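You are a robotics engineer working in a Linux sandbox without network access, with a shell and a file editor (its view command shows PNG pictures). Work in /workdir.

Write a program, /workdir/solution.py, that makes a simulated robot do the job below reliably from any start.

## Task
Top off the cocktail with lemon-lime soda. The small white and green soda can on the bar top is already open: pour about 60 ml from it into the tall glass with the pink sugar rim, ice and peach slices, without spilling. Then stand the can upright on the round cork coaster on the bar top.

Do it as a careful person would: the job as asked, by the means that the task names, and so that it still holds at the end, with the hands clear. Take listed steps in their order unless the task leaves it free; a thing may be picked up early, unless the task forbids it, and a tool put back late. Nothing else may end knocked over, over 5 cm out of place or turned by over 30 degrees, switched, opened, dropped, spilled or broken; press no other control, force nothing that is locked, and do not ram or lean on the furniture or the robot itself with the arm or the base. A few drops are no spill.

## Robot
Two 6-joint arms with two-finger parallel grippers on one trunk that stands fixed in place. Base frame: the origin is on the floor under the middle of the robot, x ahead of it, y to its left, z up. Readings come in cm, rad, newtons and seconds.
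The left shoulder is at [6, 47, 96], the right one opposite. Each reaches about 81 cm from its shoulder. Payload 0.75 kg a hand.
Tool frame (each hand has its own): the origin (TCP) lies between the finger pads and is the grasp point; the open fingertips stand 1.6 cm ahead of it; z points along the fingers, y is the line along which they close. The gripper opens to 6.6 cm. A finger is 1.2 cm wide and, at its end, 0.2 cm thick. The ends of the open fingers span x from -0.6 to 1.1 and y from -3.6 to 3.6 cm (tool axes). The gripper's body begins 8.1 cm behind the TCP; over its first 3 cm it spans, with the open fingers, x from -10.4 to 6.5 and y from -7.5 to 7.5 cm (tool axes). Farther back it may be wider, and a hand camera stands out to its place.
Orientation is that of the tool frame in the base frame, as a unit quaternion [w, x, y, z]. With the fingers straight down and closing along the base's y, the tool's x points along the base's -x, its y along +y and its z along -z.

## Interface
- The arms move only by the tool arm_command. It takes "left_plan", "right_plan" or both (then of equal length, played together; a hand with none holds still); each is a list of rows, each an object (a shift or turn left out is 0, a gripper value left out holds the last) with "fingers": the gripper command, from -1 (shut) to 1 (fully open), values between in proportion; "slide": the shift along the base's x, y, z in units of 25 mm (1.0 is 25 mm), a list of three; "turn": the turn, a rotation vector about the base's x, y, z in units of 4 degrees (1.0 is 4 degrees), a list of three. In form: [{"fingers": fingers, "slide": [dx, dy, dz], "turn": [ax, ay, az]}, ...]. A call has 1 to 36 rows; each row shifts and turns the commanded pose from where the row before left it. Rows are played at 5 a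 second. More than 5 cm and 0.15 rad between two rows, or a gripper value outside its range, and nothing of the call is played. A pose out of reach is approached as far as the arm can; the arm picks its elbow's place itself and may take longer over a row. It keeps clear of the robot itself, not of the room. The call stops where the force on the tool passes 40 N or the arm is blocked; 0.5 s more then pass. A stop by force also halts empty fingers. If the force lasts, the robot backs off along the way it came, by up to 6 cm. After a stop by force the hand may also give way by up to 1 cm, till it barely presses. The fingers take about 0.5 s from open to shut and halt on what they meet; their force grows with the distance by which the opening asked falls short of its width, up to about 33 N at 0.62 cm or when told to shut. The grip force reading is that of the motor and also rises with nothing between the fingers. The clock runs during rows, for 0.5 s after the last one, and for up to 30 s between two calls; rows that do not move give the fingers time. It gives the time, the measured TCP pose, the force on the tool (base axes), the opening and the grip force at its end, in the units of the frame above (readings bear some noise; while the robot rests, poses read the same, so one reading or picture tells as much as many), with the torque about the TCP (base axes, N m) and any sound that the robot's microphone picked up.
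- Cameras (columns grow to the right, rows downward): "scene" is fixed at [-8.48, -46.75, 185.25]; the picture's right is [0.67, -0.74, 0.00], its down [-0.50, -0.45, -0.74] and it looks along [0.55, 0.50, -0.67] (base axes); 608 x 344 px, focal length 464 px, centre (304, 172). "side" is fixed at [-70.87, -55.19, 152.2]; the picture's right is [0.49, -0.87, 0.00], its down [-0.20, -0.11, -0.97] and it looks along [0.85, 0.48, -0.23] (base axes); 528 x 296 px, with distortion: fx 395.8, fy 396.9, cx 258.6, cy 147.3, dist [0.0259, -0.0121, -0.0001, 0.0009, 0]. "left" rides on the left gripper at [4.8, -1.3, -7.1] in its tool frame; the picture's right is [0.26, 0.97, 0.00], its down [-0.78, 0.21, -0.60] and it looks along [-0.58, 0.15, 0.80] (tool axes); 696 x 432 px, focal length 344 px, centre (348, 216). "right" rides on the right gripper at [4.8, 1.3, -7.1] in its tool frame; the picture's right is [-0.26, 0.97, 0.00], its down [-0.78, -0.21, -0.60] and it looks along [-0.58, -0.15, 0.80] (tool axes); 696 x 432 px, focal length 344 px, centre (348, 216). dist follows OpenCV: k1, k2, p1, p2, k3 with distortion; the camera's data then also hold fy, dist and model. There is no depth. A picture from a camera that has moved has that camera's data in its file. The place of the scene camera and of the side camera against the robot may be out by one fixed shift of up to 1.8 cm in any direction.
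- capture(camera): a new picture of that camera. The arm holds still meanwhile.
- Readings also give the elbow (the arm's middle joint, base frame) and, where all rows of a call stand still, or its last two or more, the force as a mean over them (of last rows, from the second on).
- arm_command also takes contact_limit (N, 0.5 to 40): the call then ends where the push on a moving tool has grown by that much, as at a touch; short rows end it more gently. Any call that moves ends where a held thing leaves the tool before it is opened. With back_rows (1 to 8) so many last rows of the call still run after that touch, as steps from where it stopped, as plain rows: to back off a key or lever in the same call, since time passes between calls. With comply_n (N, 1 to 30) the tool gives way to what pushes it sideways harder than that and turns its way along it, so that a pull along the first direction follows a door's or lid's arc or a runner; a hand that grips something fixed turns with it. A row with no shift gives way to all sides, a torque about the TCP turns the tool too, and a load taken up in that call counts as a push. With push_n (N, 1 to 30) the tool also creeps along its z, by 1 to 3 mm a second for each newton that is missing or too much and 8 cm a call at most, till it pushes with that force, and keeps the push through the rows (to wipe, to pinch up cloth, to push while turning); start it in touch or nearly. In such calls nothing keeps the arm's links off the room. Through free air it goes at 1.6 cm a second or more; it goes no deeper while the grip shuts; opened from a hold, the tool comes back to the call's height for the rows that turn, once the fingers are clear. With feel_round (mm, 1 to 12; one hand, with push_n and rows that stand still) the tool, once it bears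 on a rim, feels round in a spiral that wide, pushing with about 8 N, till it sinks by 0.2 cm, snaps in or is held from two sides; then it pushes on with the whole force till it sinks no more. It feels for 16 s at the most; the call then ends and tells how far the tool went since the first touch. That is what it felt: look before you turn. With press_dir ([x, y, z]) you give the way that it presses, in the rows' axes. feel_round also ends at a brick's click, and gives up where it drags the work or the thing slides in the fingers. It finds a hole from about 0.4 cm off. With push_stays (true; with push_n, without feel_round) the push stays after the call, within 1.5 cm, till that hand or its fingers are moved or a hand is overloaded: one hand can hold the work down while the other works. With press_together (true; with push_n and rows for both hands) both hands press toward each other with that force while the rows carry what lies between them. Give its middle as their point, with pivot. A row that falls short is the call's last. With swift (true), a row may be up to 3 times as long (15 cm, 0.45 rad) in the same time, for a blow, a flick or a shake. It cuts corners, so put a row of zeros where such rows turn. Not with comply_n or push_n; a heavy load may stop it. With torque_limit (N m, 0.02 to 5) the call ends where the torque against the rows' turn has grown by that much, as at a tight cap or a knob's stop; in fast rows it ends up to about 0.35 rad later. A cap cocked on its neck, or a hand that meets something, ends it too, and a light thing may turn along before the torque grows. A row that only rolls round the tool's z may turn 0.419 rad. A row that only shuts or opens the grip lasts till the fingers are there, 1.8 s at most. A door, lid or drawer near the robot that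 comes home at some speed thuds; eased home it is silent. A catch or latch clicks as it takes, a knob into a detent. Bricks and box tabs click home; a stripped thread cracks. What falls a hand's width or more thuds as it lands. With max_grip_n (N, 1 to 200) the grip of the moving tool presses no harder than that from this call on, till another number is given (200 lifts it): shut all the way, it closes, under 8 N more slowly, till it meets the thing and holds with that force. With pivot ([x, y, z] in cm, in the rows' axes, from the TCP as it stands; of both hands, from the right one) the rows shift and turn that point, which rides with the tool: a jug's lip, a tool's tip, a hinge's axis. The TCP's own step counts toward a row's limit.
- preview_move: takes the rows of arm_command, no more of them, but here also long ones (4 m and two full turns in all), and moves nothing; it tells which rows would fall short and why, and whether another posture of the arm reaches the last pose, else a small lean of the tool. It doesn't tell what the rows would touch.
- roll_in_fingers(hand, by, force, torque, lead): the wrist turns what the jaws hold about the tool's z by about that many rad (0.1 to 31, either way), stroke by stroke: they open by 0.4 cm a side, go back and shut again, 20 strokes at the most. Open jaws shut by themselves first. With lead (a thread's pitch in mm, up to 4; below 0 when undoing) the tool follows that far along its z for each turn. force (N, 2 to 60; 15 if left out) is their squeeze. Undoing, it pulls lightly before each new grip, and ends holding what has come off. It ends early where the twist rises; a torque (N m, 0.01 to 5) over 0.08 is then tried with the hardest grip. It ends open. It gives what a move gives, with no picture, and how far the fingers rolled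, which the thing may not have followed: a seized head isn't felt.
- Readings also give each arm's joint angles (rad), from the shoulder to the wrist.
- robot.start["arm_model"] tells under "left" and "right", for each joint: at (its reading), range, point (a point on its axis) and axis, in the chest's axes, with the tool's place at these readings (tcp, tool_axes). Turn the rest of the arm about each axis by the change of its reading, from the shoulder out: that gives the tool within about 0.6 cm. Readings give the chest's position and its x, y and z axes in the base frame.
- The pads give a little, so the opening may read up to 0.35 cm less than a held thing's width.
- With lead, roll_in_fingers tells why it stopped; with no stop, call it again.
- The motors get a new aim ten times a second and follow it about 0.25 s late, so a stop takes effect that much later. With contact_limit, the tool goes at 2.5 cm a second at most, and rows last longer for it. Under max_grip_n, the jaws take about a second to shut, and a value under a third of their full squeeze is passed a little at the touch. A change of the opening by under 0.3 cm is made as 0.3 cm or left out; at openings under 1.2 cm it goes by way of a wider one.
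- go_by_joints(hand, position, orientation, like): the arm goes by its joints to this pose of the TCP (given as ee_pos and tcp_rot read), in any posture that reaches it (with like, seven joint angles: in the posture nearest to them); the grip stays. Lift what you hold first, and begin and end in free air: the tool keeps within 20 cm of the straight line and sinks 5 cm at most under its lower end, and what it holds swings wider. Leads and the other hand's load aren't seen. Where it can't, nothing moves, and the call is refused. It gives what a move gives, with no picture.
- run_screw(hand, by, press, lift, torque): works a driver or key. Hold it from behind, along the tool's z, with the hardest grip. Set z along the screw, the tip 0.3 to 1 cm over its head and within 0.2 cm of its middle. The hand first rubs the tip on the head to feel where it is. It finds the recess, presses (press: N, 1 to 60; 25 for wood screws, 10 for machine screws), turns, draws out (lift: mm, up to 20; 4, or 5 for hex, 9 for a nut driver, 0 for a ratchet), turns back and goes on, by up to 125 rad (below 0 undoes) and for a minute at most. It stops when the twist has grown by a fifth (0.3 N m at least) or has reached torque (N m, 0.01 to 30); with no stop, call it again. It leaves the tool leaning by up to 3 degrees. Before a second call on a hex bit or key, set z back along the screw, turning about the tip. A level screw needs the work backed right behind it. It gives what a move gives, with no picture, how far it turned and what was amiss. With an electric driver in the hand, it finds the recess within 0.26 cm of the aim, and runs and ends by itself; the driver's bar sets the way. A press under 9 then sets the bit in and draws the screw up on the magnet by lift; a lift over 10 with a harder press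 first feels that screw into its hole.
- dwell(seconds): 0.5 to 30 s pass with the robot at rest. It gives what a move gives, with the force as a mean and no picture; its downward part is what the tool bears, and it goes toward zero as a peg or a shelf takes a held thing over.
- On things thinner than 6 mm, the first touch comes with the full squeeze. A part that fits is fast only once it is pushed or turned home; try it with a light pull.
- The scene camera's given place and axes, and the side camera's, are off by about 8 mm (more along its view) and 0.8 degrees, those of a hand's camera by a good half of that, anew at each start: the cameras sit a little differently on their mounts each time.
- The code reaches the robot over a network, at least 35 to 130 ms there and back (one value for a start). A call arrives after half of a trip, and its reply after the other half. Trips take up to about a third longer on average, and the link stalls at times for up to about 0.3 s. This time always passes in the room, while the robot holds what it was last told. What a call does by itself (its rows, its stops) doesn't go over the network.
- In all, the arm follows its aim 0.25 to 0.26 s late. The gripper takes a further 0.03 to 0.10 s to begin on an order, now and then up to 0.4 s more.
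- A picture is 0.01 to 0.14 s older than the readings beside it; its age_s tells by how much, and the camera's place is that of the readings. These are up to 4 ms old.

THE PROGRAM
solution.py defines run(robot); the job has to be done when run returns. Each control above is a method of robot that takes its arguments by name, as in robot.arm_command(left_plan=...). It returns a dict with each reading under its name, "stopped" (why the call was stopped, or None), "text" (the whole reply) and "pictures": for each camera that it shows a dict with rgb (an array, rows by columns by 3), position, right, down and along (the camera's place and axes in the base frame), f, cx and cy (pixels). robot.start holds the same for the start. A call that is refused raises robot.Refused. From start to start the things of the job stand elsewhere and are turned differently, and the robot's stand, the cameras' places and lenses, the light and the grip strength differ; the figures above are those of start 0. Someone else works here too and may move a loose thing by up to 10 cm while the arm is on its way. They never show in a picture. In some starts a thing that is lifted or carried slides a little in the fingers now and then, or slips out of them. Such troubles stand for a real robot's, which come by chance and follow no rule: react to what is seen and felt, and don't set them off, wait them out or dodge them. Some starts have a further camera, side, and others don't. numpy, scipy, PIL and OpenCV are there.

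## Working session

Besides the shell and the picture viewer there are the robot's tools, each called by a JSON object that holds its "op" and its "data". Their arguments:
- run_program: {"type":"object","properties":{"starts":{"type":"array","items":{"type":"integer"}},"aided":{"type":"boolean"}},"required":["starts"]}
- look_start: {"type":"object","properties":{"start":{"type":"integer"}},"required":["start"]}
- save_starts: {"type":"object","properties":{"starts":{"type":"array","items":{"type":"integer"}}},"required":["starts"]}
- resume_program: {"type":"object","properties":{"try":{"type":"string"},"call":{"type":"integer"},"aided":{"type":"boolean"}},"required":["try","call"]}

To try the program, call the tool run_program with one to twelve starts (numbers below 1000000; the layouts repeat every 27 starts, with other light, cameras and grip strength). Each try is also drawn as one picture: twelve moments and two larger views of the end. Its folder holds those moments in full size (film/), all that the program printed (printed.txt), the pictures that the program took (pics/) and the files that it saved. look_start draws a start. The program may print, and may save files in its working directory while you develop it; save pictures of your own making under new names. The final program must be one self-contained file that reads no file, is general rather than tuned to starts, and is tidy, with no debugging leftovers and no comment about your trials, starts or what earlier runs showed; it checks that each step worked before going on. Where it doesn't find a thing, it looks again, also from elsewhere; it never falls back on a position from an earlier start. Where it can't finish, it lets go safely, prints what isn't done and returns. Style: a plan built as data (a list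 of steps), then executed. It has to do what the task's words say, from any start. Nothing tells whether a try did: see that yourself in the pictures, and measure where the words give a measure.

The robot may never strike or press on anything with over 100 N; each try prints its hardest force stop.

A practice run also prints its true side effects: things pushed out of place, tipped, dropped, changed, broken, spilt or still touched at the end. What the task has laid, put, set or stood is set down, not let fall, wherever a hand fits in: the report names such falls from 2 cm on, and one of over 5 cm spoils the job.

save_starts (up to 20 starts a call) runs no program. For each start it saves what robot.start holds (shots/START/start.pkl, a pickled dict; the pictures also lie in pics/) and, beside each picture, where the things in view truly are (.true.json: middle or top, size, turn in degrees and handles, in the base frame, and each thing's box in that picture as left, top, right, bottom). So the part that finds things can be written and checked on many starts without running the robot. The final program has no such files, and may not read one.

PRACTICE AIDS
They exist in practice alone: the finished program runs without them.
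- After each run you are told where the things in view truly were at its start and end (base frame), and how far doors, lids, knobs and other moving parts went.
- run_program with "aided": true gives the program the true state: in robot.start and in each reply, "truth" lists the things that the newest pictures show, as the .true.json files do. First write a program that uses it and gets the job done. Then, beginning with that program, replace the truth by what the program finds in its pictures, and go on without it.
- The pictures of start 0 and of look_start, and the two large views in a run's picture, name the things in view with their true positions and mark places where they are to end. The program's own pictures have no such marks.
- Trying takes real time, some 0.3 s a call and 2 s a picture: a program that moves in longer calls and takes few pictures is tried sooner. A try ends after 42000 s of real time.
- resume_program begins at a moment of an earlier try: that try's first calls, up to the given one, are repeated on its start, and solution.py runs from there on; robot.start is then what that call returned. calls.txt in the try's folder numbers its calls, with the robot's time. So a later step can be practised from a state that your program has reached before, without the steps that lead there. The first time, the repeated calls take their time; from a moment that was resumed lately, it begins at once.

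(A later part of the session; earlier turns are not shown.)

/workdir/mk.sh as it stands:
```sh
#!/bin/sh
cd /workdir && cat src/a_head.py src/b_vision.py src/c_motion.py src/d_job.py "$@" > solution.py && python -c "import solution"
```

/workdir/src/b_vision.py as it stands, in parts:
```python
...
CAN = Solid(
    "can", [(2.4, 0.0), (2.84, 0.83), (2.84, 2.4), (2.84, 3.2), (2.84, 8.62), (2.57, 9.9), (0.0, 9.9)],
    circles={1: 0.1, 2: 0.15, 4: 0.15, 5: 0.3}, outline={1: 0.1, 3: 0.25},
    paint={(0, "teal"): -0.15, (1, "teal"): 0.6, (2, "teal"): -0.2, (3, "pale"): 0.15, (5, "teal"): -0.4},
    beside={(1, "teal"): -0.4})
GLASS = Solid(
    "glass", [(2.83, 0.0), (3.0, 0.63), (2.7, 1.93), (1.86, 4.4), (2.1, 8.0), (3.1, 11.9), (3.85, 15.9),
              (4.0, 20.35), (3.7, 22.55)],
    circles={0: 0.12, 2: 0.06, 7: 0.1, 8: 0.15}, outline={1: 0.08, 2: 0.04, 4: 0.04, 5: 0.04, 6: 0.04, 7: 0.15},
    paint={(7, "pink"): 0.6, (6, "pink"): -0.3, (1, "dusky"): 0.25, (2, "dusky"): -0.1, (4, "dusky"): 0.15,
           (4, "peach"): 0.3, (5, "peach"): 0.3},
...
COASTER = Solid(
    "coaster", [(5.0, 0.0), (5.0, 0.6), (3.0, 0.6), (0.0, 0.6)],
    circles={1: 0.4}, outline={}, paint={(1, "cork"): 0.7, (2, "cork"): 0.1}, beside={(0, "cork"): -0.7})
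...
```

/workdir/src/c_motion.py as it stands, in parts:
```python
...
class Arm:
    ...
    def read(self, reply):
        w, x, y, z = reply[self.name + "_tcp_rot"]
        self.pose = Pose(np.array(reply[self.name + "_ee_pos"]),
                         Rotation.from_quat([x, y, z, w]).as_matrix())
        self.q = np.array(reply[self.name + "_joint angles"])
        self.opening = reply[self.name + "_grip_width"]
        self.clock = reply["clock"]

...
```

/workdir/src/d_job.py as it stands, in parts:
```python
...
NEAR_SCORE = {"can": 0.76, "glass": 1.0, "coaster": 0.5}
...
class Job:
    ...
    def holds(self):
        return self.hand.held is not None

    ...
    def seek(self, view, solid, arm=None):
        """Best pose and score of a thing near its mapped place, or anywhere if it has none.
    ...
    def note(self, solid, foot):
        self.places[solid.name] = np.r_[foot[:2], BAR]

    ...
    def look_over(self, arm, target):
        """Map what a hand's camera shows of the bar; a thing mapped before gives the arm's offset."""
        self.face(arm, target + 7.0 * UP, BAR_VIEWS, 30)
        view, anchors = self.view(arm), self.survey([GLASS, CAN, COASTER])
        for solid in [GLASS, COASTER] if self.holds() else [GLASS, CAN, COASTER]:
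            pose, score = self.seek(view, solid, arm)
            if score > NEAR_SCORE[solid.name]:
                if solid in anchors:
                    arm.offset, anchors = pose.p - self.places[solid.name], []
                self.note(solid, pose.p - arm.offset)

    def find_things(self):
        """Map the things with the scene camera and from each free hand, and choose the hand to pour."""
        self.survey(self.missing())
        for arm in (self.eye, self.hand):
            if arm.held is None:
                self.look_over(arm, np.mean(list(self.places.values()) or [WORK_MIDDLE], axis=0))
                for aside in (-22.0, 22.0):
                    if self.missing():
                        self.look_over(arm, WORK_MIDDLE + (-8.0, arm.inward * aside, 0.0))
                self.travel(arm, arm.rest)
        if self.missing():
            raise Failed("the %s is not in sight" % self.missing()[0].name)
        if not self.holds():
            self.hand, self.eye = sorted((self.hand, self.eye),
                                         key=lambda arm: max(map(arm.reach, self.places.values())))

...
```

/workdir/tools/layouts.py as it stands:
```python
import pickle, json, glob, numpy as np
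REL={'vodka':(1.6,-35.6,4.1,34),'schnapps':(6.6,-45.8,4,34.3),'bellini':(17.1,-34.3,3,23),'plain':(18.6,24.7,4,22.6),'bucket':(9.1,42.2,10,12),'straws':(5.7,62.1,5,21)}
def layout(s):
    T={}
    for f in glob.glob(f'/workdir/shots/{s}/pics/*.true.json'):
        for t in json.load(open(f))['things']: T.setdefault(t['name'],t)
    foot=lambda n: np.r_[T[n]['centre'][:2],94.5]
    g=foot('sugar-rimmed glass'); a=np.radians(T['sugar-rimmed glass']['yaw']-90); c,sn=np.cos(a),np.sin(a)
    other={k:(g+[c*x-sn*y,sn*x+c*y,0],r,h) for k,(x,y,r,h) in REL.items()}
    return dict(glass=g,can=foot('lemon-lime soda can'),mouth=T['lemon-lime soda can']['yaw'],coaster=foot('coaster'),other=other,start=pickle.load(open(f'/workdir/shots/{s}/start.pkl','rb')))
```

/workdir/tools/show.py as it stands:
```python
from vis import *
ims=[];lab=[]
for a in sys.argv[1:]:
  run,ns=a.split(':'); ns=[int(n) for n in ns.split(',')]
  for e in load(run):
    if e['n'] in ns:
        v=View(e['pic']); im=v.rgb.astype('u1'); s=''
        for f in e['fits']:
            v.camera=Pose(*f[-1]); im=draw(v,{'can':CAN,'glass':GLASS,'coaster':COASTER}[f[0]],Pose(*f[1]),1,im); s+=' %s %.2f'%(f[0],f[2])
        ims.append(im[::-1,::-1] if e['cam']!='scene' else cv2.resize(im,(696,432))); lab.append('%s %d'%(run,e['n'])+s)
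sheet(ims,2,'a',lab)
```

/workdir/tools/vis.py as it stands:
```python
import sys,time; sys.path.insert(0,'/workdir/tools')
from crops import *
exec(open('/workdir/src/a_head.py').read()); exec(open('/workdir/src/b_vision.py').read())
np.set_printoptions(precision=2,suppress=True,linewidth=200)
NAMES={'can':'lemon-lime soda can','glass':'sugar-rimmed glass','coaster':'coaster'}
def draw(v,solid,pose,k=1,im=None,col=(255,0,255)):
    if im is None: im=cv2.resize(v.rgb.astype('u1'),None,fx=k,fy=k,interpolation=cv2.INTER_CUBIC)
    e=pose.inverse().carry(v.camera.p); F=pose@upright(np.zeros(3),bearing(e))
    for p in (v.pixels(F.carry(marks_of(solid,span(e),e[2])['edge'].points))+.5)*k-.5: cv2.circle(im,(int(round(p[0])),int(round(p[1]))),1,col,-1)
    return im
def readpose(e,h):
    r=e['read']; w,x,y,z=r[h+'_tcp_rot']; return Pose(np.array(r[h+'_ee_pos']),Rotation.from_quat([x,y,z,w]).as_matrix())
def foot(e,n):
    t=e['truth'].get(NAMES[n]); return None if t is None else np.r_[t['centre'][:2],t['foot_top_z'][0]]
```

```bash
cd /workdir && python - <<'EOF'
p='src/d_job.py'; s=open(p).read()
a=s.index('        for solid in [GLASS, COASTER] if self.holds()'); b=s.index('    def find_things')
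s=s[:a]+'''        solids = [COASTER, GLASS] if self.holds() else [COASTER, CAN, GLASS]
        for solid in sorted(solids, key=lambda solid: solid not in anchors):
            pose, score = self.seek(view, solid, arm)
            if score > NEAR_SCORE[solid.name] and solid in anchors:
                arm.offset = pose.p - self.places[solid.name]
            elif score > NEAR_SCORE[solid.name]:
                self.note(solid, pose.p - arm.offset)

'''+s[b:]
s=s.replace('''"""Map what a hand's camera shows of the bar; a thing mapped before gives the arm's offset."""''','''"""Map what a hand's camera shows of the bar; what the scene camera shows too gives the arm's offset."""''')
open(p,'w').write(s)
EOF
./mk.sh && (python tools/fake.py 0 > /tmp/f0 2>&1 & python tools/fake.py 1 > /tmp/f1 2>&1; wait; cat /tmp/f0 /tmp/f1 | sort -n | cut -c1-200 | grep -v "off 0.0 .*|  *$"); ./mk.sh src/dev_log.py
```

```text
0 r 144s off 0.0 lco+ lca+ lgl+ rco+ rca+ rgl+ T T rel136 d32 | elbow 0.69(look_o) bar 1.79(let_go) 
2 r 142s off 0.0 lco- lca+ lgl+ rco+ rca+ rgl+ T T rel136 d32 | elbow 0.58(look_o) 
3 l 120s off 0.0 lco+ lca+ lgl+ rco+ rca+ rgl+ T rel136 d32 | elbow 0.63(grasp) 
7 r 125s off 0.2 lco+ lca+ lgl+ rco+ rca+ rgl+ T rel136 d32 | elbow 0.62(stand_) things 3.01(look_o) bar 1.79(let_go) 
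8 l 100s off 0.0 lco+ lca+ lgl+ rco+ rca+ rgl+ rel136 d33 | elbow 0.55(stand_) arm 4.79(stand_) bar 1.79(let_go) glass 3.28(pour) 
11 r 98s off 0.0 lco+ lca+ lgl+ rco+ rca+ rgl+ rel136 d32 | bar 1.79(let_go) 
13 r 121s off 0.0 lco+ lca+ lgl+ rco+ rca+ rgl+ T rel136 d32 | elbow 0.65(look_o) 
14 r 98s off 0.0 lco+ lca+ lgl+ rco+ rca+ rgl+ rel136 d32 | elbow 0.68(approa) 
15 r 99s off 0.0 lco+ lca+ lgl+ rco+ rca+ rgl+ rel136 d32 | elbow 0.74(look_o) 
21 r 142s off 0.0 lco+ lca+ lgl+ rco+ rca+ rgl+ T T rel136 d32 | elbow 0.68(look_o) 
25 r 141s off 0.0 lco+ lca+ lgl+ rco+ rca+ rgl+ T T rel136 d32 | elbow 0.69(look_o) 
26 r 117s off 0.0 lco+ lca+ lgl+ rco+ rca+ rgl+ T rel136 d32 | glass 3.27(turn_c) 
```

{"op": "run_program", "data": {"starts": [41,90,52,71], "aided": true}}

```text
start 41: the program ran to its end; ended at 591 s after 358 calls; force stops 0; side effects: soda is still touched; picture: runs/028_start41/film.png
truly, at the start (base frame, cm): lemon-lime soda can middle [41.8, -12.8, 99.4], turned 50.0 degrees; sugar-rimmed glass middle [54.4, -11.2, 105.8], turned 90.0 degrees; coaster middle [30.2, -1.7, 94.8], turned -180.0 degrees; pour spout middle [56.0, -46.8, 124.6], turned 114.0 degrees; peach vodka bottle middle [56.0, -46.8, 108.8], turned 114.0 degrees; paper straw middle [57.0, 51.3, 105.3], turned 166.0 degrees; paper straw middle [57.2, 49.9, 105.3], turned -165.0 degrees; paper straw middle [57.3, 52.1, 105.3], turned 154.0 degrees; paper straw middle [57.8, 48.8, 105.3], turned -132.0 degrees; paper straw middle [57.8, 52.9, 105.3], turned 143.0 degrees; paper straw middle [58.5, 53.5, 105.3], turned 130.0 degrees; paper straw middle [59.8, 53.9, 105.3], turned 96.0 degrees; paper straw middle [61.8, 48.4, 105.3], turned -46.0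 degrees; pint glass middle [60.1, 50.9, 102.0], turned 90.0 degrees; pour spout middle [61.0, -57.0, 125.2], turned 114.0 degrees; paper straw middle [62.5, 49.0, 105.3], turned -35.0 degrees
truly, at the end (base frame, cm): lemon-lime soda can middle [23.1, -31.9, 118.4], turned 132.0 degrees; sugar-rimmed glass middle [54.4, -11.2, 105.8], turned 90.0 degrees; coaster middle [30.2, -1.7, 94.8], turned -180.0 degrees; ring pull middle [25.3, -31.0, 122.6], turned to -0.0 degrees (shut 0.0, open 85.0); ice cube middle [52.4, -10.7, 113.9], turned 85.0 degrees; ice cube middle [55.1, -12.6, 113.8], turned 89.0 degrees; ice cube middle [53.7, -9.9, 116.5], turned 97.0 degrees; pour spout middle [56.0, -46.8, 124.6], turned 114.0 degrees; ice cube middle [55.4, -9.7, 113.8], turned 85.0 degrees; peach vodka bottle middle [56.0, -46.8, 108.8], turned 114.0 degrees; ice cube middle [57.2, 31.2, 99.5], turned 94.0 degrees; ice cube middle [59.1, 35.1, 99.3], turned 103.0 degrees; ice cube middle [60.4, 31.7, 99.4], turned -135.0 degrees; ice cube middle [61.4, 28.7, 99.3], turned 106.0 degrees; paper straw middle [57.8, 48.8, 105.3], turned -132.0 degrees
truly, parts that move: ring pull turns from 0 (shut) to 85 (open) degrees: -0 at the start, -0 to -0 on the way, -0 at the end
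Setback: the can has slid in the fingers.
Setback: the can has slid in the fingers.
Setback: the can does not show by the glass.
Setback: the can has slid in the fingers.
Setback: the can does not show by the glass.
Setback: the can has slid in the fingers.
Setback: there is no room for the hand beside the can's place.
Setback: there is no room for the hand beside the can's place.
Setback: there is no room for the hand beside the can's place.
Setback: there is no room for the hand beside the can's place.
About 35 ml of soda are in the glass.
Setback: there is no room for the hand beside the can's place.
Not done: take the can; pour 60 ml into the glass; stand the can on the coaster; clear the hands.
calls 358 clock 590.6

start 90: the program ran to its end; ended at 528 s after 194 calls; force stops 0; side effects: soda tipped; soda was dropped, not set down; picture: runs/028_start90/film.png
truly, at the start (base frame, cm): lemon-lime soda can middle [42.5, -20.3, 99.4], turned 89.0 degrees; sugar-rimmed glass middle [54.4, -11.2, 105.8], turned 90.0 degrees; coaster middle [40.3, -6.0, 94.8], turned -38.0 degrees; pour spout middle [56.0, -46.8, 124.6], turned 114.0 degrees; peach vodka bottle middle [56.0, -46.8, 108.8], turned 114.0 degrees; paper straw middle [57.2, 49.9, 105.3], turned -165.0 degrees; paper straw middle [57.0, 51.3, 105.3], turned 166.0 degrees; paper straw middle [57.3, 52.1, 105.3], turned 154.0 degrees; paper straw middle [57.8, 48.8, 105.3], turned -132.0 degrees; paper straw middle [57.8, 52.9, 105.3], turned 143.0 degrees; ring pull middle [42.5, -21.1, 104.2], turned to -0.0 degrees (shut 0.0, open 85.0); paper straw middle [58.5, 53.5, 105.3], turned 130.0 degrees; paper straw middle [59.8, 53.9, 105.3], turned 96.0 degrees; paper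 straw middle [61.8, 48.4, 105.3], turned -46.0 degrees; pour spout middle [61.0, -57.0, 125.2], turned 114.0 degrees; pint glass middle [60.1, 50.9, 102.0], turned 90.0 degrees
truly, at the end (base frame, cm): lemon-lime soda can middle [53.0, -24.9, 97.4], turned 69.0 degrees; sugar-rimmed glass middle [54.4, -11.2, 105.8], turned 90.0 degrees; coaster middle [40.3, -6.0, 94.8], turned -38.0 degrees; ice cube middle [55.1, -12.6, 113.9], turned 88.0 degrees; ice cube middle [53.7, -9.9, 116.6], turned 97.0 degrees; pour spout middle [56.0, -46.8, 124.6], turned 114.0 degrees; ice cube middle [55.4, -9.7, 113.9], turned 84.0 degrees; peach vodka bottle middle [56.0, -46.8, 108.8], turned 114.0 degrees; ring pull middle [57.2, -27.3, 96.9], turned to -0.0 degrees (shut 0.0, open 85.0); ice cube middle [59.1, 35.1, 99.3], turned 103.0 degrees; paper straw middle [57.8, 48.8, 105.3], turned -132.0 degrees; paper straw middle [57.2, 49.9, 105.3], turned -165.0 degrees
truly, parts that move: ring pull turns from 0 (shut) to 85 (open) degrees: -0 at the start, -0 to -0 on the way, -0 at the end
Setback: the can slipped out of the fingers.
Setback: the can is not where it was.
Setback: the can is not in sight.
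Setback: the can is not in sight.
Setback: the can is not in sight.
Setback: the can is not in sight.
Setback: the can is not in sight.
Setback: the can is not in sight.
Setback: the can is not in sight.
About 0 ml of soda are in the glass.
Not done: find the glass, the can and the coaster; take the can; pour 60 ml into the glass; stand the can on the coaster; clear the hands.
calls 194 clock 528.4

start 52: the program ran to its end; ended at 301 s after 189 calls; force stops 0; side effects: none; picture: runs/028_start52/film.png
truly, at the start (base frame, cm): lemon-lime soda can middle [36.4, -22.1, 99.4], turned -52.0 degrees; sugar-rimmed glass middle [54.4, -21.2, 105.8], turned 90.0 degrees; coaster middle [45.3, -8.2, 94.8], turned -103.0 degrees; ring pull middle [35.9, -21.4, 104.2], turned to -0.0 degrees (shut 0.0, open 85.0); pour spout middle [56.0, -56.8, 124.6], turned 114.0 degrees; paper straw middle [57.0, 41.3, 105.3], turned 166.0 degrees; paper straw middle [57.3, 42.1, 105.3], turned 154.0 degrees; peach vodka bottle middle [56.0, -56.8, 108.8], turned 114.0 degrees; paper straw middle [57.8, 42.9, 105.3], turned 143.0 degrees; paper straw middle [57.2, 39.9, 105.3], turned -165.0 degrees; paper straw middle [58.5, 43.5, 105.3], turned 130.0 degrees; paper straw middle [57.8, 38.8, 105.3], turned -132.0 degrees; paper straw middle [59.8, 43.9, 105.3], turned 96.0 degrees; pint glass middle [60.1, 40.9, 102.0], turned 90.0 degrees; paper straw middle [61.8, 38.4, 105.3], turned -46.0 degrees; paper straw middle [62.5, 39.0, 105.3], turned -35.0 degrees
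truly, at the end (base frame, cm): lemon-lime soda can middle [45.0, -7.9, 100.0], turned 97.0 degrees; sugar-rimmed glass middle [54.4, -21.2, 105.8], turned 90.0 degrees; coaster middle [45.3, -8.2, 94.8], turned -103.0 degrees; ice cube middle [53.7, -19.9, 116.6], turned 97.0 degrees; ring pull middle [45.1, -8.7, 104.8], turned to -0.0 degrees (shut 0.0, open 85.0); paper straw middle [57.2, 39.9, 105.3], turned -165.0 degrees; paper straw middle [57.8, 38.8, 105.3], turned -132.0 degrees; paper straw middle [57.0, 41.3, 105.3], turned 166.0 degrees; paper straw middle [57.3, 42.1, 105.3], turned 154.0 degrees; pour spout middle [56.0, -56.8, 124.6], turned 114.0 degrees; peach vodka bottle middle [56.0, -56.8, 108.8], turned 114.0 degrees; paper straw middle [61.8, 38.4, 105.3], turned -46.0 degrees; pint glass middle [60.1, 40.9, 102.0], turned 90.0 degrees
truly, parts that move: ring pull turns from 0 (shut) to 85 (open) degrees: -0 at the start, -0 to -0 on the way, -0 at the end
Setback: the can does not show by the glass.
About 58 ml of soda are in the glass.
calls 189 clock 301.2

start 71: the program ran to its end; ended at 248 s after 166 calls; force stops 0; side effects: none; picture: runs/028_start71/film.png
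truly, at the start (base frame, cm): lemon-lime soda can middle [45.6, -27.8, 99.4], turned 129.0 degrees; sugar-rimmed glass middle [54.4, -11.2, 105.8], turned 90.0 degrees; coaster middle [31.0, 10.7, 94.8], turned -164.0 degrees; ring pull middle [46.1, -28.5, 104.2], turned to -0.0 degrees (shut 0.0, open 85.0); pour spout middle [56.0, -46.8, 124.6], turned 114.0 degrees; peach vodka bottle middle [56.0, -46.8, 108.8], turned 114.0 degrees; paper straw middle [57.2, 49.9, 105.3], turned -165.0 degrees; paper straw middle [57.8, 48.8, 105.3], turned -132.0 degrees; paper straw middle [57.8, 52.9, 105.3], turned 143.0 degrees; paper straw middle [58.5, 53.5, 105.3], turned 130.0 degrees; paper straw middle [59.8, 53.9, 105.3], turned 96.0 degrees; paper straw middle [61.8, 48.4, 105.3], turned -46.0 degrees; pint glass middle [60.1, 50.9, 102.0], turned 90.0 degrees; pour spout middle [61.0, -57.0, 125.2], turned 114.0 degrees; paper straw middle [62.5, 49.0, 105.3], turned -35.0 degrees; peach schnapps bottle middle [61.0, -57.0, 109.1], turned 114.0 degrees
truly, at the end (base frame, cm): lemon-lime soda can middle [30.9, 10.8, 100.0], turned 131.0 degrees; sugar-rimmed glass middle [54.4, -11.1, 105.8], turned 90.0 degrees; coaster middle [31.0, 10.7, 94.8], turned -164.0 degrees; ring pull middle [31.5, 10.1, 104.8], turned to -0.0 degrees (shut 0.0, open 85.0); ice cube middle [55.1, -12.6, 113.8], turned 88.0 degrees; ice cube middle [53.7, -9.9, 116.5], turned 97.0 degrees; pour spout middle [56.0, -46.8, 124.6], turned 114.0 degrees; peach vodka bottle middle [56.0, -46.8, 108.8], turned 114.0 degrees; paper straw middle [57.2, 49.9, 105.3], turned -165.0 degrees; paper straw middle [57.8, 48.8, 105.3], turned -132.0 degrees
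truly, parts that move: ring pull turns from 0 (shut) to 85 (open) degrees: -0 at the start, -0 to -0 on the way, -0 at the end
About 62 ml of soda are in the glass.
calls 166 clock 248.3
```

```bash
cd /workdir && echo == 90; sed -n '1,60p' runs/028_start90/dev.txt | grep -v scene | cut -c1-200; echo == 41;  grep -v "scene\|LEVEL None\|glass 1\.\| > app" runs/028_start41/dev.txt | cut -c1-150 | sed -n '8,150p'
```

```text
== 90
0 > find_things
1 > look_over
4    left coaster 0.97 moved [-0.71  0.65 -0.34] lean 3 err [-0.65  1.27 -0.34] tilt 0
4    left can 1.13 moved [-0.75 -0.41 -0.88] lean 2 err [-0.9   0.78 -1.17] tilt 0
4    left glass 1.27 moved [ 0.5  -1.02  0.63] lean 3 err [-0.52 -0.14 -0.62] tilt 0
5 > look_over
8    right coaster 0.95 moved [-1.9  -0.42 -0.28] lean 1 err [-2.07  0.24 -0.28] tilt 0
8    right glass 1.10 moved [ 0.55  0.54 -0.13] lean 1 err [-0.76  1.19 -0.43] tilt 0
8    right can 1.20 moved [-0.92 -0.56  0.11] lean 2 err [-1.4   0.31 -0.25] tilt 0
9 > take_can
9 > put_back
9 > read_lid
12    right can 1.22 moved [0.47 0.15 0.69] lean 2 err [-0.95  0.33  0.33] tilt 0
12    mouth 93 lead 0.19 89.0
12 > grasp 7.4 30.0
15    mount [ 0.08  0.27 -0.54] 0.86
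15    right can 1.27 moved [ 1.21 -1.59 -0.65] lean 2 err [ 0.2  -1.12 -0.32] tilt 0
18    right can 1.36 moved [ 0.49 -0.06  0.35] lean 1 err [ 0.57 -1.22  0.04] tilt 0
21    right can 1.36 moved [0.12 0.08 0.06] lean 1 err [ 0.61 -1.15  0.1 ] tilt 0
24    grip -1 5.37 [ 0.   -0.02 -0.08]
27    label 0.01
27 > pour
27 > line_up
28 > approach_glass
29   CALL stopped in row 9 (right hand): the held thing left the tool; the commanded pose is now the measured one ['heard: thud', 'stopped in row 9 (right hand): the held thing left the tool; the comm
29   FAILED approach_glass the can slipped out of the fingers
29   FAILED line_up the can slipped out of the fingers
29   FAILED pour the can slipped out of the fingers
29 > recover
29 > let_go
30    grip 1 6.6 [-0.01  0.   -0.01]
32 > take_can
32 > put_back
32 > read_lid
36    right can 0.51 moved [13.8  -1.33  1.06] lean 3 err [2.29 3.42 2.69] tilt 90
39    right can 0.51 moved [12.41 -1.71  2.16] lean 3 err [0.98 3.22 3.79] tilt 90
42    right can 0.55 moved [ 7.82 -6.35  4.75] lean 4 err [-4.13 -1.52  6.38] tilt 90
45    right can 0.46 moved [10.    1.2   3.13] lean 2 err [-1.54  6.06  4.77] tilt 90
45   FAILED read_lid the can is not where it was
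45   FAILED take_can the can is not where it was
== 41
9 > take_can
9 > put_back
9 > read_lid
12    right can 1.18 moved [0.43 0.18 0.14] lean 0 err [-0.43 -0.51  0.77] tilt 0
12    mouth 48 lead 0.31 50.0
12 > grasp -26.4 30.0
15    mount [ 0.63 -0.33 -0.62] 0.56
15    right can 1.25 moved [ 0.22  0.21 -0.78] lean 0 err [-0.22 -0.26 -0.01] tilt 0
18    right can 1.32 moved [ 0.18 -0.09  0.01] lean 1 err [-0.08 -0.3  -0.01] tilt 0
21    right can 1.23 moved [-0.08  0.03  0.02] lean 1 err [-0.11 -0.27  0.01] tilt 0
24    grip -1 5.36 [-0.03 -0.11 -0.16]
27    label inf
27   FAILED take_can the can has slid in the fingers
27 > recover
27 > take_can
27 > put_back
32    touch sank 2.0 lag -0.66 -> 1.01 [1.5, 2.6, 10.5]
32 > let_go
33    grip 1 6.61 [-0.01 -0.2   1.01]
35 > read_lid
38    right can 1.17 moved [ 0.24  0.91 -0.54] lean 1 err [-0.08  0.32  0.23] tilt 0
38    mouth 54 lead 0.19 51.0
38 > grasp -27.7 30.0
41    mount [ 0.03  0.02 -0.08] 0.61
41    right can 1.26 moved [ 0.05 -0.66 -0.31] lean 1 err [-0.03 -0.28 -0.08] tilt 0
44    right can 1.11 moved [ 0.   -0.17  0.06] lean 2 err [ 0.05 -0.33 -0.02] tilt 0
47    right can 1.07 moved [0.01 0.02 0.01] lean 3 err [ 0.11 -0.3  -0.02] tilt 0
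50    grip -1 5.36 [-0.03 -0.04 -0.06]
53    label 0.00
53 > pour
53 > line_up
60    label 0.60
60    left can 0.97 moved [ 0.62  0.1  -0.08] lean 2 err [ 5.36  2.67 -3.25] tilt 7
60    WATCH tilt 0 seen 0.7 true err [-0.94  0.45 -0.25] -> [-0.35  0.74 -0.19] grip 5.2/1.5 F 8 elb 1.42
65    label 1.25
65   FAILED pour the can has slid in the fingers
65 > recover
66 > take_can
66 > put_back
86    touch sank 7.6 lag 0.21 -> 1.04 [1.6, 2.5, 9.4]
86 > let_go
87    grip 1 6.57 [-0.    0.05  1.03]
89 > read_lid
92    right can 1.16 moved [-0.44 -0.33 -0.12] lean 0 err [-0.09  0.29  0.17] tilt 0
92    mouth 90 lead 0.23 88.0
92 > grasp 7.7 23.0
95    mount [-0.04  0.    0.04] 0.63
95    right can 1.30 moved [-0.03 -0.63 -0.2 ] lean 1 err [-0.09 -0.35 -0.02] tilt 0
98    right can 1.35 moved [ 0.1  -0.09  0.02] lean 1 err [-0.05 -0.49 -0.01] tilt 0
101    right can 1.26 moved [0.11 0.04 0.06] lean 2 err [ 0.   -0.47  0.06] tilt 0
104    grip -1 5.28 [-0.    0.18 -0.03]
107    label 0.00
107 > pour
107 > line_up
117    label 0.25
117    left can 1.05 moved [-0.83  1.84  0.05] lean 7 err [1.43 1.83 3.91] tilt 3
117    WATCH tilt 0 seen 1.6 true err [-0.35  0.6  -0.14] -> [ 0.76 -0.49 -0.19] grip 5.3/1.0 F 9 elb 1.55
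122    label 0.27
122    left can 1.01 moved [ 1.13 -0.27 -0.45] lean 8 err [ 2.86  2.47 -3.17] tilt 3
122    WATCH tilt 0 seen 0.8 true err [ 0.87 -0.23 -0.05] -> [ 0.29 -0.35  0.22] grip 5.3/0.8 F 10 elb 1.44
126    label 0.28
126    left can 0.92 moved [ 0.1   0.02 -0.17] lean 14 err [ 2.65  2.9  -3.64] tilt 13
126    WATCH tilt 11 seen 0.1 true err [ 0.23 -0.48  0.11] -> [ 0.27 -0.43  0.2 ] grip 5.3/0.9 F 22 elb 1.12
130    label 0.23
130    left can 0.85 moved [ 0.69 -0.49 -0.12] lean 21 err [ 2.93  2.3  -3.59] tilt 23
130    WATCH tilt 22 seen 0.6 true err [ 0.24 -0.51  0.1 ] -> [ 0.37 -0.07  0.02] grip 5.3/1.0 F 3 elb 1.07
134    label 0.26
134    left can 0.67 moved [-0.06  0.62 -0.19] lean 27 err [ 2.27  3.09 -3.78] tilt 27
134    WATCH tilt 26 seen 0.3 true err [ 0.31 -0.13  0.19] -> [ 0.29 -0.29  0.23] grip 5.3/1.0 F 23 elb 1.06
138    label 0.28
138    left can 0.77 moved [ 0.68 -0.42 -0.29] lean 26 err [ 3.14  1.92 -3.75] tilt 30
138    WATCH tilt 29 seen 0.7 true err [ 0.25 -0.26  0.18] -> [0.11 0.02 0.03] grip 5.3/1.0 F 14 elb 1.06
142    label 0.33
142    left can 0.80 moved [ 0.46  0.14 -0.12] lean 35 err [ 2.72  2.59 -3.7 ] tilt 34
142    WATCH tilt 32 seen 0.3 true err [0.14 0.06 0.11] -> [ 0.12 -0.04  0.25] grip 5.3/1.0 F 14 elb 1.08
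146    label 0.33
146    left can 0.89 moved [ 0.41 -0.13  0.19] lean 39 err [ 2.57  2.45 -3.57] tilt 37
146    WATCH tilt 36 seen 0.1 true err [ 0.19 -0.07  0.27] -> [ 0.22 -0.08  0.27] grip 5.3/0.9 F 18 elb 1.08
150    label 0.33
150    left can 0.94 moved [ 0.64 -0.05  0.1 ] lean 42 err [ 2.79  2.49 -3.65] tilt 41
150    WATCH tilt 40 seen 0.1 true err [ 0.17 -0.06  0.28] -> [ 0.14 -0.09  0.3 ] grip 5.3/1.0 F 11 elb 1.08
154    label 0.30
154    left can 0.94 moved [ 0.67 -0.2   0.14] lean 45 err [ 2.82  2.43 -3.62] tilt 44
154    WATCH tilt 43 seen 0.1 true err [ 0.17 -0.16  0.29] -> [ 0.15 -0.13  0.28] grip 5.3/1.0 F 11 elb 1.08
158    label 0.61
158    left can 0.84 moved [ 0.86 -0.34  0.  ] lean 48 err [ 2.98  2.4  -3.58] tilt 49
158    WATCH tilt 46 seen 0.3 true err [ 0.01 -0.31  0.15] -> [ 0.09 -0.18  0.19] grip 5.3/1.2 F 16 elb 1.08
162    label 0.62
162    left can 0.77 moved [ 0.83 -0.26  0.19] lean 52 err [ 2.94  2.4  -3.58] tilt 52
162    WATCH tilt 50 seen 0.2 true err [ 0.04 -0.21  0.29] -> [ 0.09 -0.13  0.28] grip 5.3/1.2 F 20 elb 1.07
166    label 0.37
166    left can 0.68 moved [ 0.88 -0.06  0.23] lean 56 err [ 2.83  2.5  -3.61] tilt 56
166    WATCH tilt 54 seen 0.2 true err [ 0.15 -0.09  0.32] -> [ 0.23 -0.06  0.34] grip 5.3/1.2 F 12 elb 1.05
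170    label 0.36
170    left can 0.56 moved [ 2.3  -1.77  0.14] lean 56 err [ 4.34  0.6  -3.49] tilt 59
170    WATCH tilt 57 seen 1.4 true err [ 0.24 -0.07  0.37] -> [-0.12  0.42  0.06] grip 5.3/1.1 F 21 elb 1.04
174    label 0.37
174    left can 0.59 moved [ 1.83 -1.38 -0.15] lean 57 err [ 4.45  0.57 -3.44] tilt 59
174    WATCH tilt 57 seen 1.0 true err [-0.21  0.41 -0.07] -> [-0.52  0.78 -0.13] grip 5.3/1.2 F 2 elb 1.04
177    LEVEL 6.35 best 6.35 (0.81, next 0.37)
178    label 0.36
178    left can 0.55 moved [ 1.47 -0.98  0.04] lean 61 err [ 4.29  0.61 -3.37] tilt 63
178    WATCH tilt 60 seen 0.7 true err [-0.46  0.79  0.06] -> [-0.64  1.06 -0.06] grip 5.3/1.2 F 12 elb 1.04
181    LEVEL 8.45 best 8.45 (0.93, next 0.41)
182    label 0.36
182    left can 0.46 moved [-0.07  0.51 -0.29] lean 58 err [ 3.66  1.55 -3.21] tilt 66
182    WATCH tilt 64 seen 1.2 true err [-0.62  1.07  0.03] -> [-0.89  0.92 -0.49] grip 5.3/1.1 F 22 elb 1.03
185    LEVEL 8.55 best 8.55 (0.91, next 0.39)
186    label 0.36
186    left can 0.47 moved [ 0.65 -0.88 -0.41] lean 65 err [ 4.09  0.71 -3.37] tilt 66
186    WATCH tilt 64 seen 0.7 true err [-0.93  0.83 -0.46] -> [-0.9   1.13 -0.25] grip 5.3/1.2 F 24 elb 1.05
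189    LEVEL 9.85 best 9.85 (0.80, next 0.42)
190    label 0.43
190    left can 0.44 moved [ 0.34 -0.2  -0.4 ] lean 63 err [ 4.41  0.87 -3.  ] tilt 70
190   FAILED pour the can does not show by the glass
190 > recover
192 > pour
192 > line_up
199    label 0.70
199    left can 0.99 moved [-0.62  2.23 -0.08] lean 4 err [3.13 2.96 3.29] tilt 8
199    WATCH tilt 0 seen 1.7 true err [-0.96  1.39 -0.27] -> [ 0.43  0.41 -0.47] grip 5.3/1.6 F 14 elb 1.52
204    label 0.91
204    left can 0.93 moved [ 1.55  0.31 -0.5 ] lean 1 err [ 3.75  2.61 -3.55] tilt 7
204    WATCH tilt 0 seen 0.4 true err [ 0.49  0.54 -0.25] -> [ 0.29  0.46 -0.02] grip 5.3/1.4 F 15 elb 1.40
208    label 0.72
208    left can 0.93 moved [ 1.73 -0.42 -0.29] lean 9 err [ 4.63  1.87 -4.13] tilt 14
208    WATCH tilt 11 seen 0.8 true err [ 0.2   0.35 -0.  ] -> [-0.2   0.82 -0.16] grip 5.3/1.4 F 22 elb 1.06
212    label 0.85
212    left can 0.75 moved [-0.04  1.27 -0.53] lean 19 err [ 3.1   3.29 -4.23] tilt 24
212    WATCH tilt 22 seen 0.6 true err [-0.16  0.67 -0.16] -> [ 0.19  0.4  -0.  ] grip 5.3/1.5 F 4 elb 1.01
216    label 0.79
216    left can 0.71 moved [ 0.7   0.77 -0.26] lean 31 err [ 3.14  3.25 -4.22] tilt 34
216    WATCH tilt 33 seen 0.4 true err [0.12 0.26 0.12] -> [0.33 0.21 0.09] grip 5.3/1.5 F 3 elb 1.02
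220    label 1.24
220   FAILED pour the can has slid in the fingers
220 > recover
222 > take_can
222 > put_back
245    touch sank 8.4 lag 0.05 -> 0.81 [1.2, 1.2, 6.7]
245 > let_go
246    grip 1 6.61 [-0.13  0.05  0.77]
248 > read_lid
251    right can 1.14 moved [-1.05  0.07 -1.44] lean 0 err [-0.02  0.33  0.22] tilt 0
```

View /workdir/runs/028_start90/film.png

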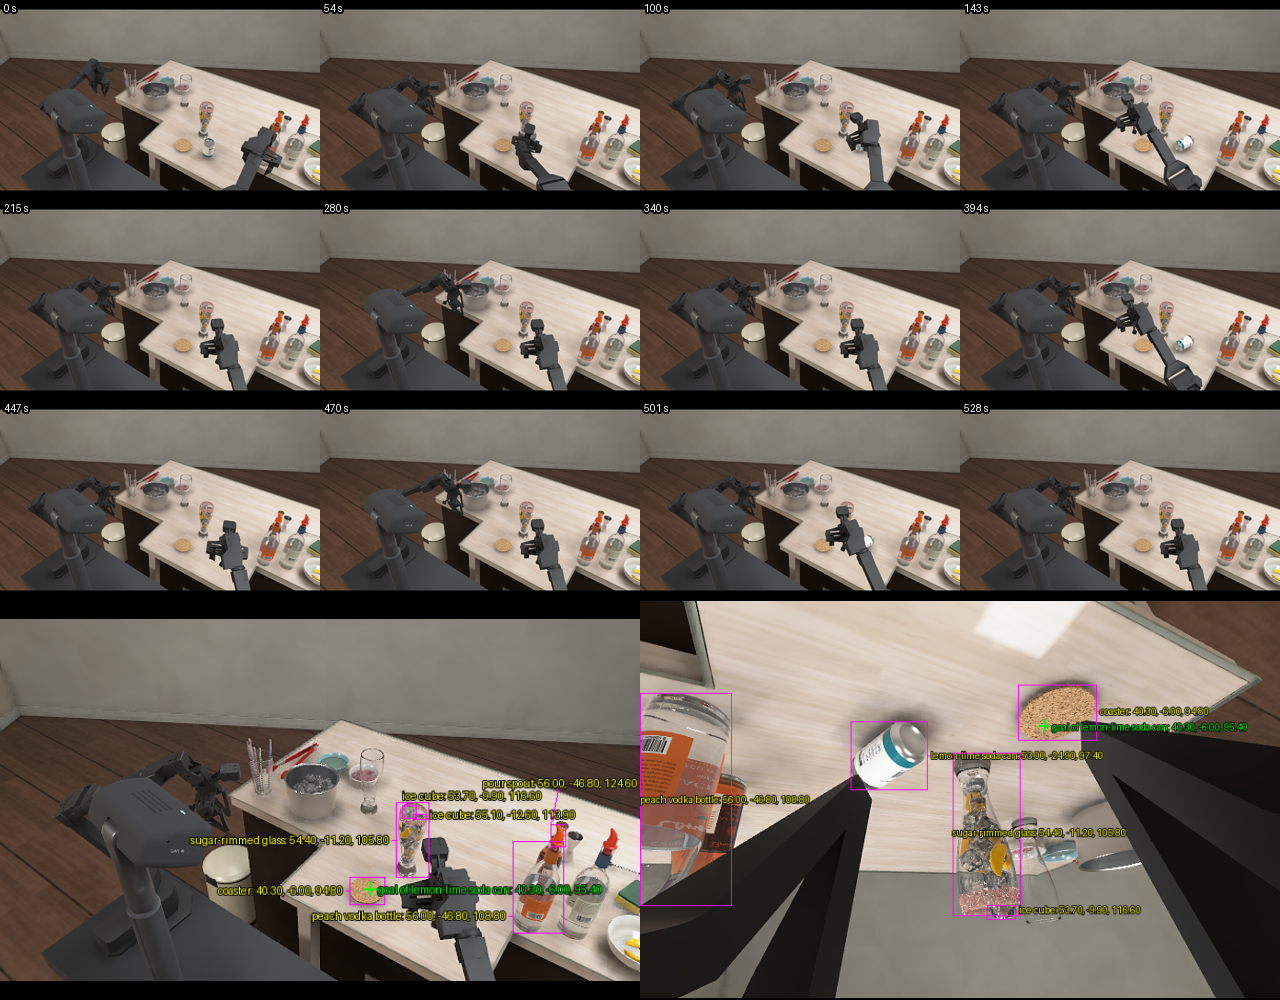

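```bash
cd /workdir && grep -v "scene\|LEVEL None\|glass 1\.\| > app\|label" runs/028_start41/dev.txt | cut -c1-150 | awk '$1>=248' | head -70; echo; grep "left can\|FAILED\|LEVEL [0-9]" runs/028_start52/dev.txt | cut -c1-120;  cd tools; python show.py 028_start41:153,169,181,189 028_start52:$(grep -m1 "FAILED" ../runs/028_start52/dev.txt | awk '{print $1-1","$1-5}')
```

```text
248 > read_lid
251    right can 1.14 moved [-1.05  0.07 -1.44] lean 0 err [-0.02  0.33  0.22] tilt 0
251    mouth 84 lead 0.25 88.0
251 > grasp -2.4 23.0
254    mount [ 0.02  0.01 -0.02] 0.62
254    right can 1.29 moved [-0.02 -0.66 -0.25] lean 1 err [-0.1  -0.33 -0.03] tilt 0
257    right can 1.39 moved [ 0.14 -0.09  0.02] lean 1 err [ 0.03 -0.44 -0.01] tilt 0
260    right can 1.30 moved [ 0.11 -0.12  0.05] lean 1 err [ 0.07 -0.47  0.04] tilt 0
263    grip -1 5.28 [ 0.03  0.11 -0.01]
266 > pour
266 > line_up
273    left can 1.00 moved [-0.19  0.9   0.13] lean 6 err [3.37 2.69 4.05] tilt 6
273    WATCH tilt 0 seen 1.3 true err [-0.61  0.54 -0.29] -> [ 0.53 -0.06 -0.44] grip 5.3/1.3 F 14 elb 1.55
278    left can 0.96 moved [ 1.46 -0.   -0.82] lean 4 err [ 3.36  2.57 -3.27] tilt 5
278    WATCH tilt 0 seen 0.9 true err [ 0.61  0.13 -0.39] -> [0.05 0.06 0.08] grip 5.3/1.2 F 16 elb 1.43
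281    LEVEL 9.7 best 9.70 (0.62, next 0.37)
282    left can 0.91 moved [ 0.69 -0.   -0.21] lean 12 err [ 3.25  2.77 -3.81] tilt 13
282    WATCH tilt 11 seen 0.3 true err [-0.06 -0.11  0.23] -> [0.07 0.1  0.25] grip 5.3/1.2 F 22 elb 1.09
285    LEVEL 9.7 best 9.70 (0.58, next 0.38)
286    left can 0.84 moved [ 0.43  0.49 -0.58] lean 20 err [ 3.07  2.92 -3.97] tilt 23
286    WATCH tilt 22 seen 0.2 true err [0.02 0.08 0.02] -> [-0.02  0.09  0.14] grip 5.3/1.4 F 7 elb 1.03
289    LEVEL 9.75 best 9.75 (0.53, next 0.29)
290    left can 0.84 moved [ 1.69 -1.11 -0.08] lean 34 err [ 3.98  1.66 -3.84] tilt 33
290    WATCH tilt 33 seen 0.7 true err [ 0.05 -0.01  0.31] -> [-0.13  0.31  0.29] grip 5.3/1.3 F 5 elb 1.04
293    LEVEL 9.7 best 9.70 (0.53, next 0.38)
294    left can 0.80 moved [ 0.26  0.78 -0.27] lean 42 err [ 3.01  3.09 -3.82] tilt 44
294    WATCH tilt 44 seen 0.4 true err [-0.22  0.2   0.34] -> [-0.21  0.09  0.17] grip 5.3/1.4 F 12 elb 1.05
297    LEVEL 9.7 best 9.70 (0.57, next 0.37)
298    left can 0.65 moved [ 1.89 -1.26 -0.09] lean 53 err [ 4.38  1.17 -3.67] tilt 56
298    WATCH tilt 55 seen 1.1 true err [-0.2   0.14  0.4 ] -> [-0.38  0.58  0.1 ] grip 5.3/1.3 F 11 elb 1.04
301    LEVEL 9.7 best 9.70 (0.57, next 0.42)
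302    left can 0.52 moved [ 1.83 -1.28 -0.21] lean 61 err [ 4.69  0.89 -3.65] tilt 62
302    WATCH tilt 62 seen 1.0 true err [-0.39  0.51  0.2 ] -> [-0.69  0.86  0.04] grip 5.3/1.3 F 18 elb 1.04
305    LEVEL 9.7 best 9.70 (0.56, next 0.40)
306    left can 0.45 moved [ 1.36 -0.86 -0.42] lean 64 err [ 4.57  0.96 -3.67] tilt 65
306    WATCH tilt 65 seen 0.6 true err [-0.71  0.87  0.02] -> [-0.88  1.13 -0.02] grip 5.3/1.3 F 18 elb 1.03
309    LEVEL 9.7 best 9.70 (0.56, next 0.35)
310    left can 0.43 moved [ 0.27 -0.12 -0.15] lean 69 err [ 3.76  1.46 -3.61] tilt 69
310   FAILED pour the can does not show by the glass
310 > recover
312 > pour
312 > line_up
319    left can 0.94 moved [-0.47  1.87  0.41] lean 6 err [3.4  2.8  3.63] tilt 10
319    WATCH tilt 0 seen 2.2 true err [-1.29  1.34  0.26] -> [ 0.59  0.37 -0.29] grip 5.3/1.8 F 13 elb 1.50
322    left can 0.97 moved [ 1.38  1.32 -0.33] lean 4 err [3.18 2.96 3.41] tilt 10
322    WATCH tilt 0 seen 0.7 true err [ 0.77  0.42 -0.31] -> [ 0.81 -0.28 -0.2 ] grip 5.3/1.7 F 3 elb 1.51
327    left can 0.92 moved [ 2.33 -0.59 -0.68] lean 3 err [ 3.69  2.6  -3.61] tilt 12
327    WATCH tilt 0 seen 0.8 true err [ 0.5  -0.38 -0.11] -> [0.32 0.13 0.28] grip 5.3/1.9 F 14 elb 1.40
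331    left can 0.83 moved [ 2.96 -1.21 -0.44] lean 7 err [ 5.21  1.37 -4.2 ] tilt 17
331    WATCH tilt 11 seen 1.3 true err [ 0.26 -0.01  0.25] -> [-0.44  0.7   0.08] grip 5.3/2.0 F 23 elb 1.03
335    left can 0.80 moved [ 2.24 -0.63 -0.6 ] lean 7 err [ 5.29  1.34 -4.23] tilt 17
335    WATCH tilt 11 seen 1.2 true err [-0.45  0.63  0.08] -> [-1.15  1.29  0.1 ] grip 5.3/2.1 F 15 elb 1.03
338    LEVEL 9.8 best 9.80 (0.48, next 0.31)
339    left can 0.75 moved [ 0.43  1.14 -0.52] lean 16 err [ 3.69  2.4  -4.02] tilt 25
339    WATCH tilt 22 seen 0.7 true err [-1.14  1.19  0.02] -> [-0.58  1.42 -0.05] grip 5.3/2.1 F 2 elb 1.01
342    LEVEL 9.8 best 9.80 (0.49, next 0.38)
343    left can 0.54 moved [ 0.91  0.94 -0.41] lean 34 err [ 3.8   2.55 -4.26] tilt 36
343    WATCH tilt 33 seen 0.8 true err [-0.54  1.35  0.23] -> [-0.77  1.01  0.32] grip 5.3/2.0 F 5 elb 1.01
347    left can 0.64 moved [ 2.77 -2.24  0.07] lean 45 err [ 5.95 -0.17 -3.94] tilt 46
347    WATCH tilt 44 seen 1.3 true err [-0.77  0.91  0.39] -> [-1.22  1.34  0.21] grip 5.3/2.0 F 3 elb 1.04
351    left can 0.64 moved [ 2.59 -1.89 -0.12] lean 44 err [ 6.26 -0.27 -4.01] tilt 46
351    WATCH tilt 44 seen 1.3 true err [-1.3   1.28  0.33] -> [-1.75  1.72  0.17] grip 5.3/2.1 F 9 elb 1.04
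355   FAILED pour the can has slid in the fingers
355 > recover
357 > take_can
357 > put_back
357   FAILED put_back there is no room for the hand beside the can's place
357   FAILED take_can there is no room for the hand beside the can's place
357 > recover
357 > take_can

5    left can 1.07 moved [-0.29  0.2  -0.44] lean 2 err [-2.18  0.55 -0.8 ] tilt 0
88    left can 1.04 moved [-1.58  2.47  1.25] lean 2 err [-0.98  1.6   2.16] tilt 1
91    left can 1.04 moved [-0.03  1.28 -0.27] lean 1 err [-0.93  1.87  2.18] tilt 2
96    left can 1.05 moved [ 0.41 -1.4  -0.39] lean 2 err [-0.03  0.59 -0.03] tilt 1
100    left can 0.93 moved [ 0.33 -1.02  0.02] lean 11 err [ 0.08  0.38 -0.12] tilt 10
104    left can 0.77 moved [ 0.27 -0.33 -0.2 ] lean 20 err [-0.09  0.57 -0.22] tilt 20
108    left can 0.83 moved [ 0.15  0.19 -0.08] lean 25 err [-0.18  0.92 -0.27] tilt 24
112    left can 0.79 moved [ 0.15 -0.3  -0.05] lean 29 err [-0.1   0.61 -0.17] tilt 27
116    left can 0.82 moved [ 0.2  -0.66  0.16] lean 34 err [-0.04  0.29 -0.08] tilt 31
120    left can 0.89 moved [-0.18  0.39  0.  ] lean 36 err [-0.34  1.04 -0.25] tilt 35
124    left can 0.90 moved [-0.07  0.16  0.01] lean 40 err [-0.24  0.99 -0.32] tilt 38
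128    left can 0.86 moved [ 0.06 -0.06  0.03] lean 42 err [-0.12  0.81 -0.23] tilt 41
132    left can 0.86 moved [-0.05  0.23 -0.03] lean 45 err [-0.26  0.99 -0.3 ] tilt 45
136    left can 0.88 moved [ 0.15 -0.18  0.02] lean 49 err [-0.1   0.68 -0.25] tilt 48
140    left can 0.93 moved [-0.05 -0.01 -0.15] lean 52 err [-0.1   0.76 -0.27] tilt 52
143    LEVEL 6.4 best 6.40 (0.79, next 0.37)
144    left can 0.87 moved [-0.23  0.29 -0.1 ] lean 57 err [-0.3   1.13 -0.34] tilt 55
147    LEVEL 8.0 best 8.00 (0.76, next 0.37)
148    left can 0.78 moved [-0.06  0.11 -0.12] lean 60 err [-0.09  0.9  -0.37] tilt 59
151    LEVEL 9.1 best 9.10 (0.81, next 0.35)
152    left can 0.61 moved [-0.13 -0.05 -0.08] lean 63 err [-0.05  0.8  -0.31] tilt 62
155    LEVEL 10.4 best 10.40 (0.70, next 0.35)
156    left can 0.51 moved [-0.7   0.57 -0.08] lean 68 err [-0.49  1.38 -0.4 ] tilt 66
159    LEVEL 11.55 best 11.55 (0.89, next 0.37)
160    left can 0.44 moved [-0.6   0.41 -0.08] lean 70 err [-0.51  1.36 -0.45] tilt 69
160   FAILED pour the can does not show by the glass
170    left can 0.95 moved [ 0.46 -0.72  0.95] lean 3 err [-0.73  0.7  -0.42] tilt 2
173    left can 1.02 moved [ 0.04 -0.03  0.03] lean 2 err [-0.87  0.67 -0.33] tilt 2
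176    left can 1.01 moved [-0.01 -0.05 -0.07] lean 2 err [-0.8   0.52 -0.4 ] tilt 2
187    left can 1.18 moved [-0.08  0.04 -0.08] lean 2 err [-1.01  0.62 -0.33] tilt 0
```

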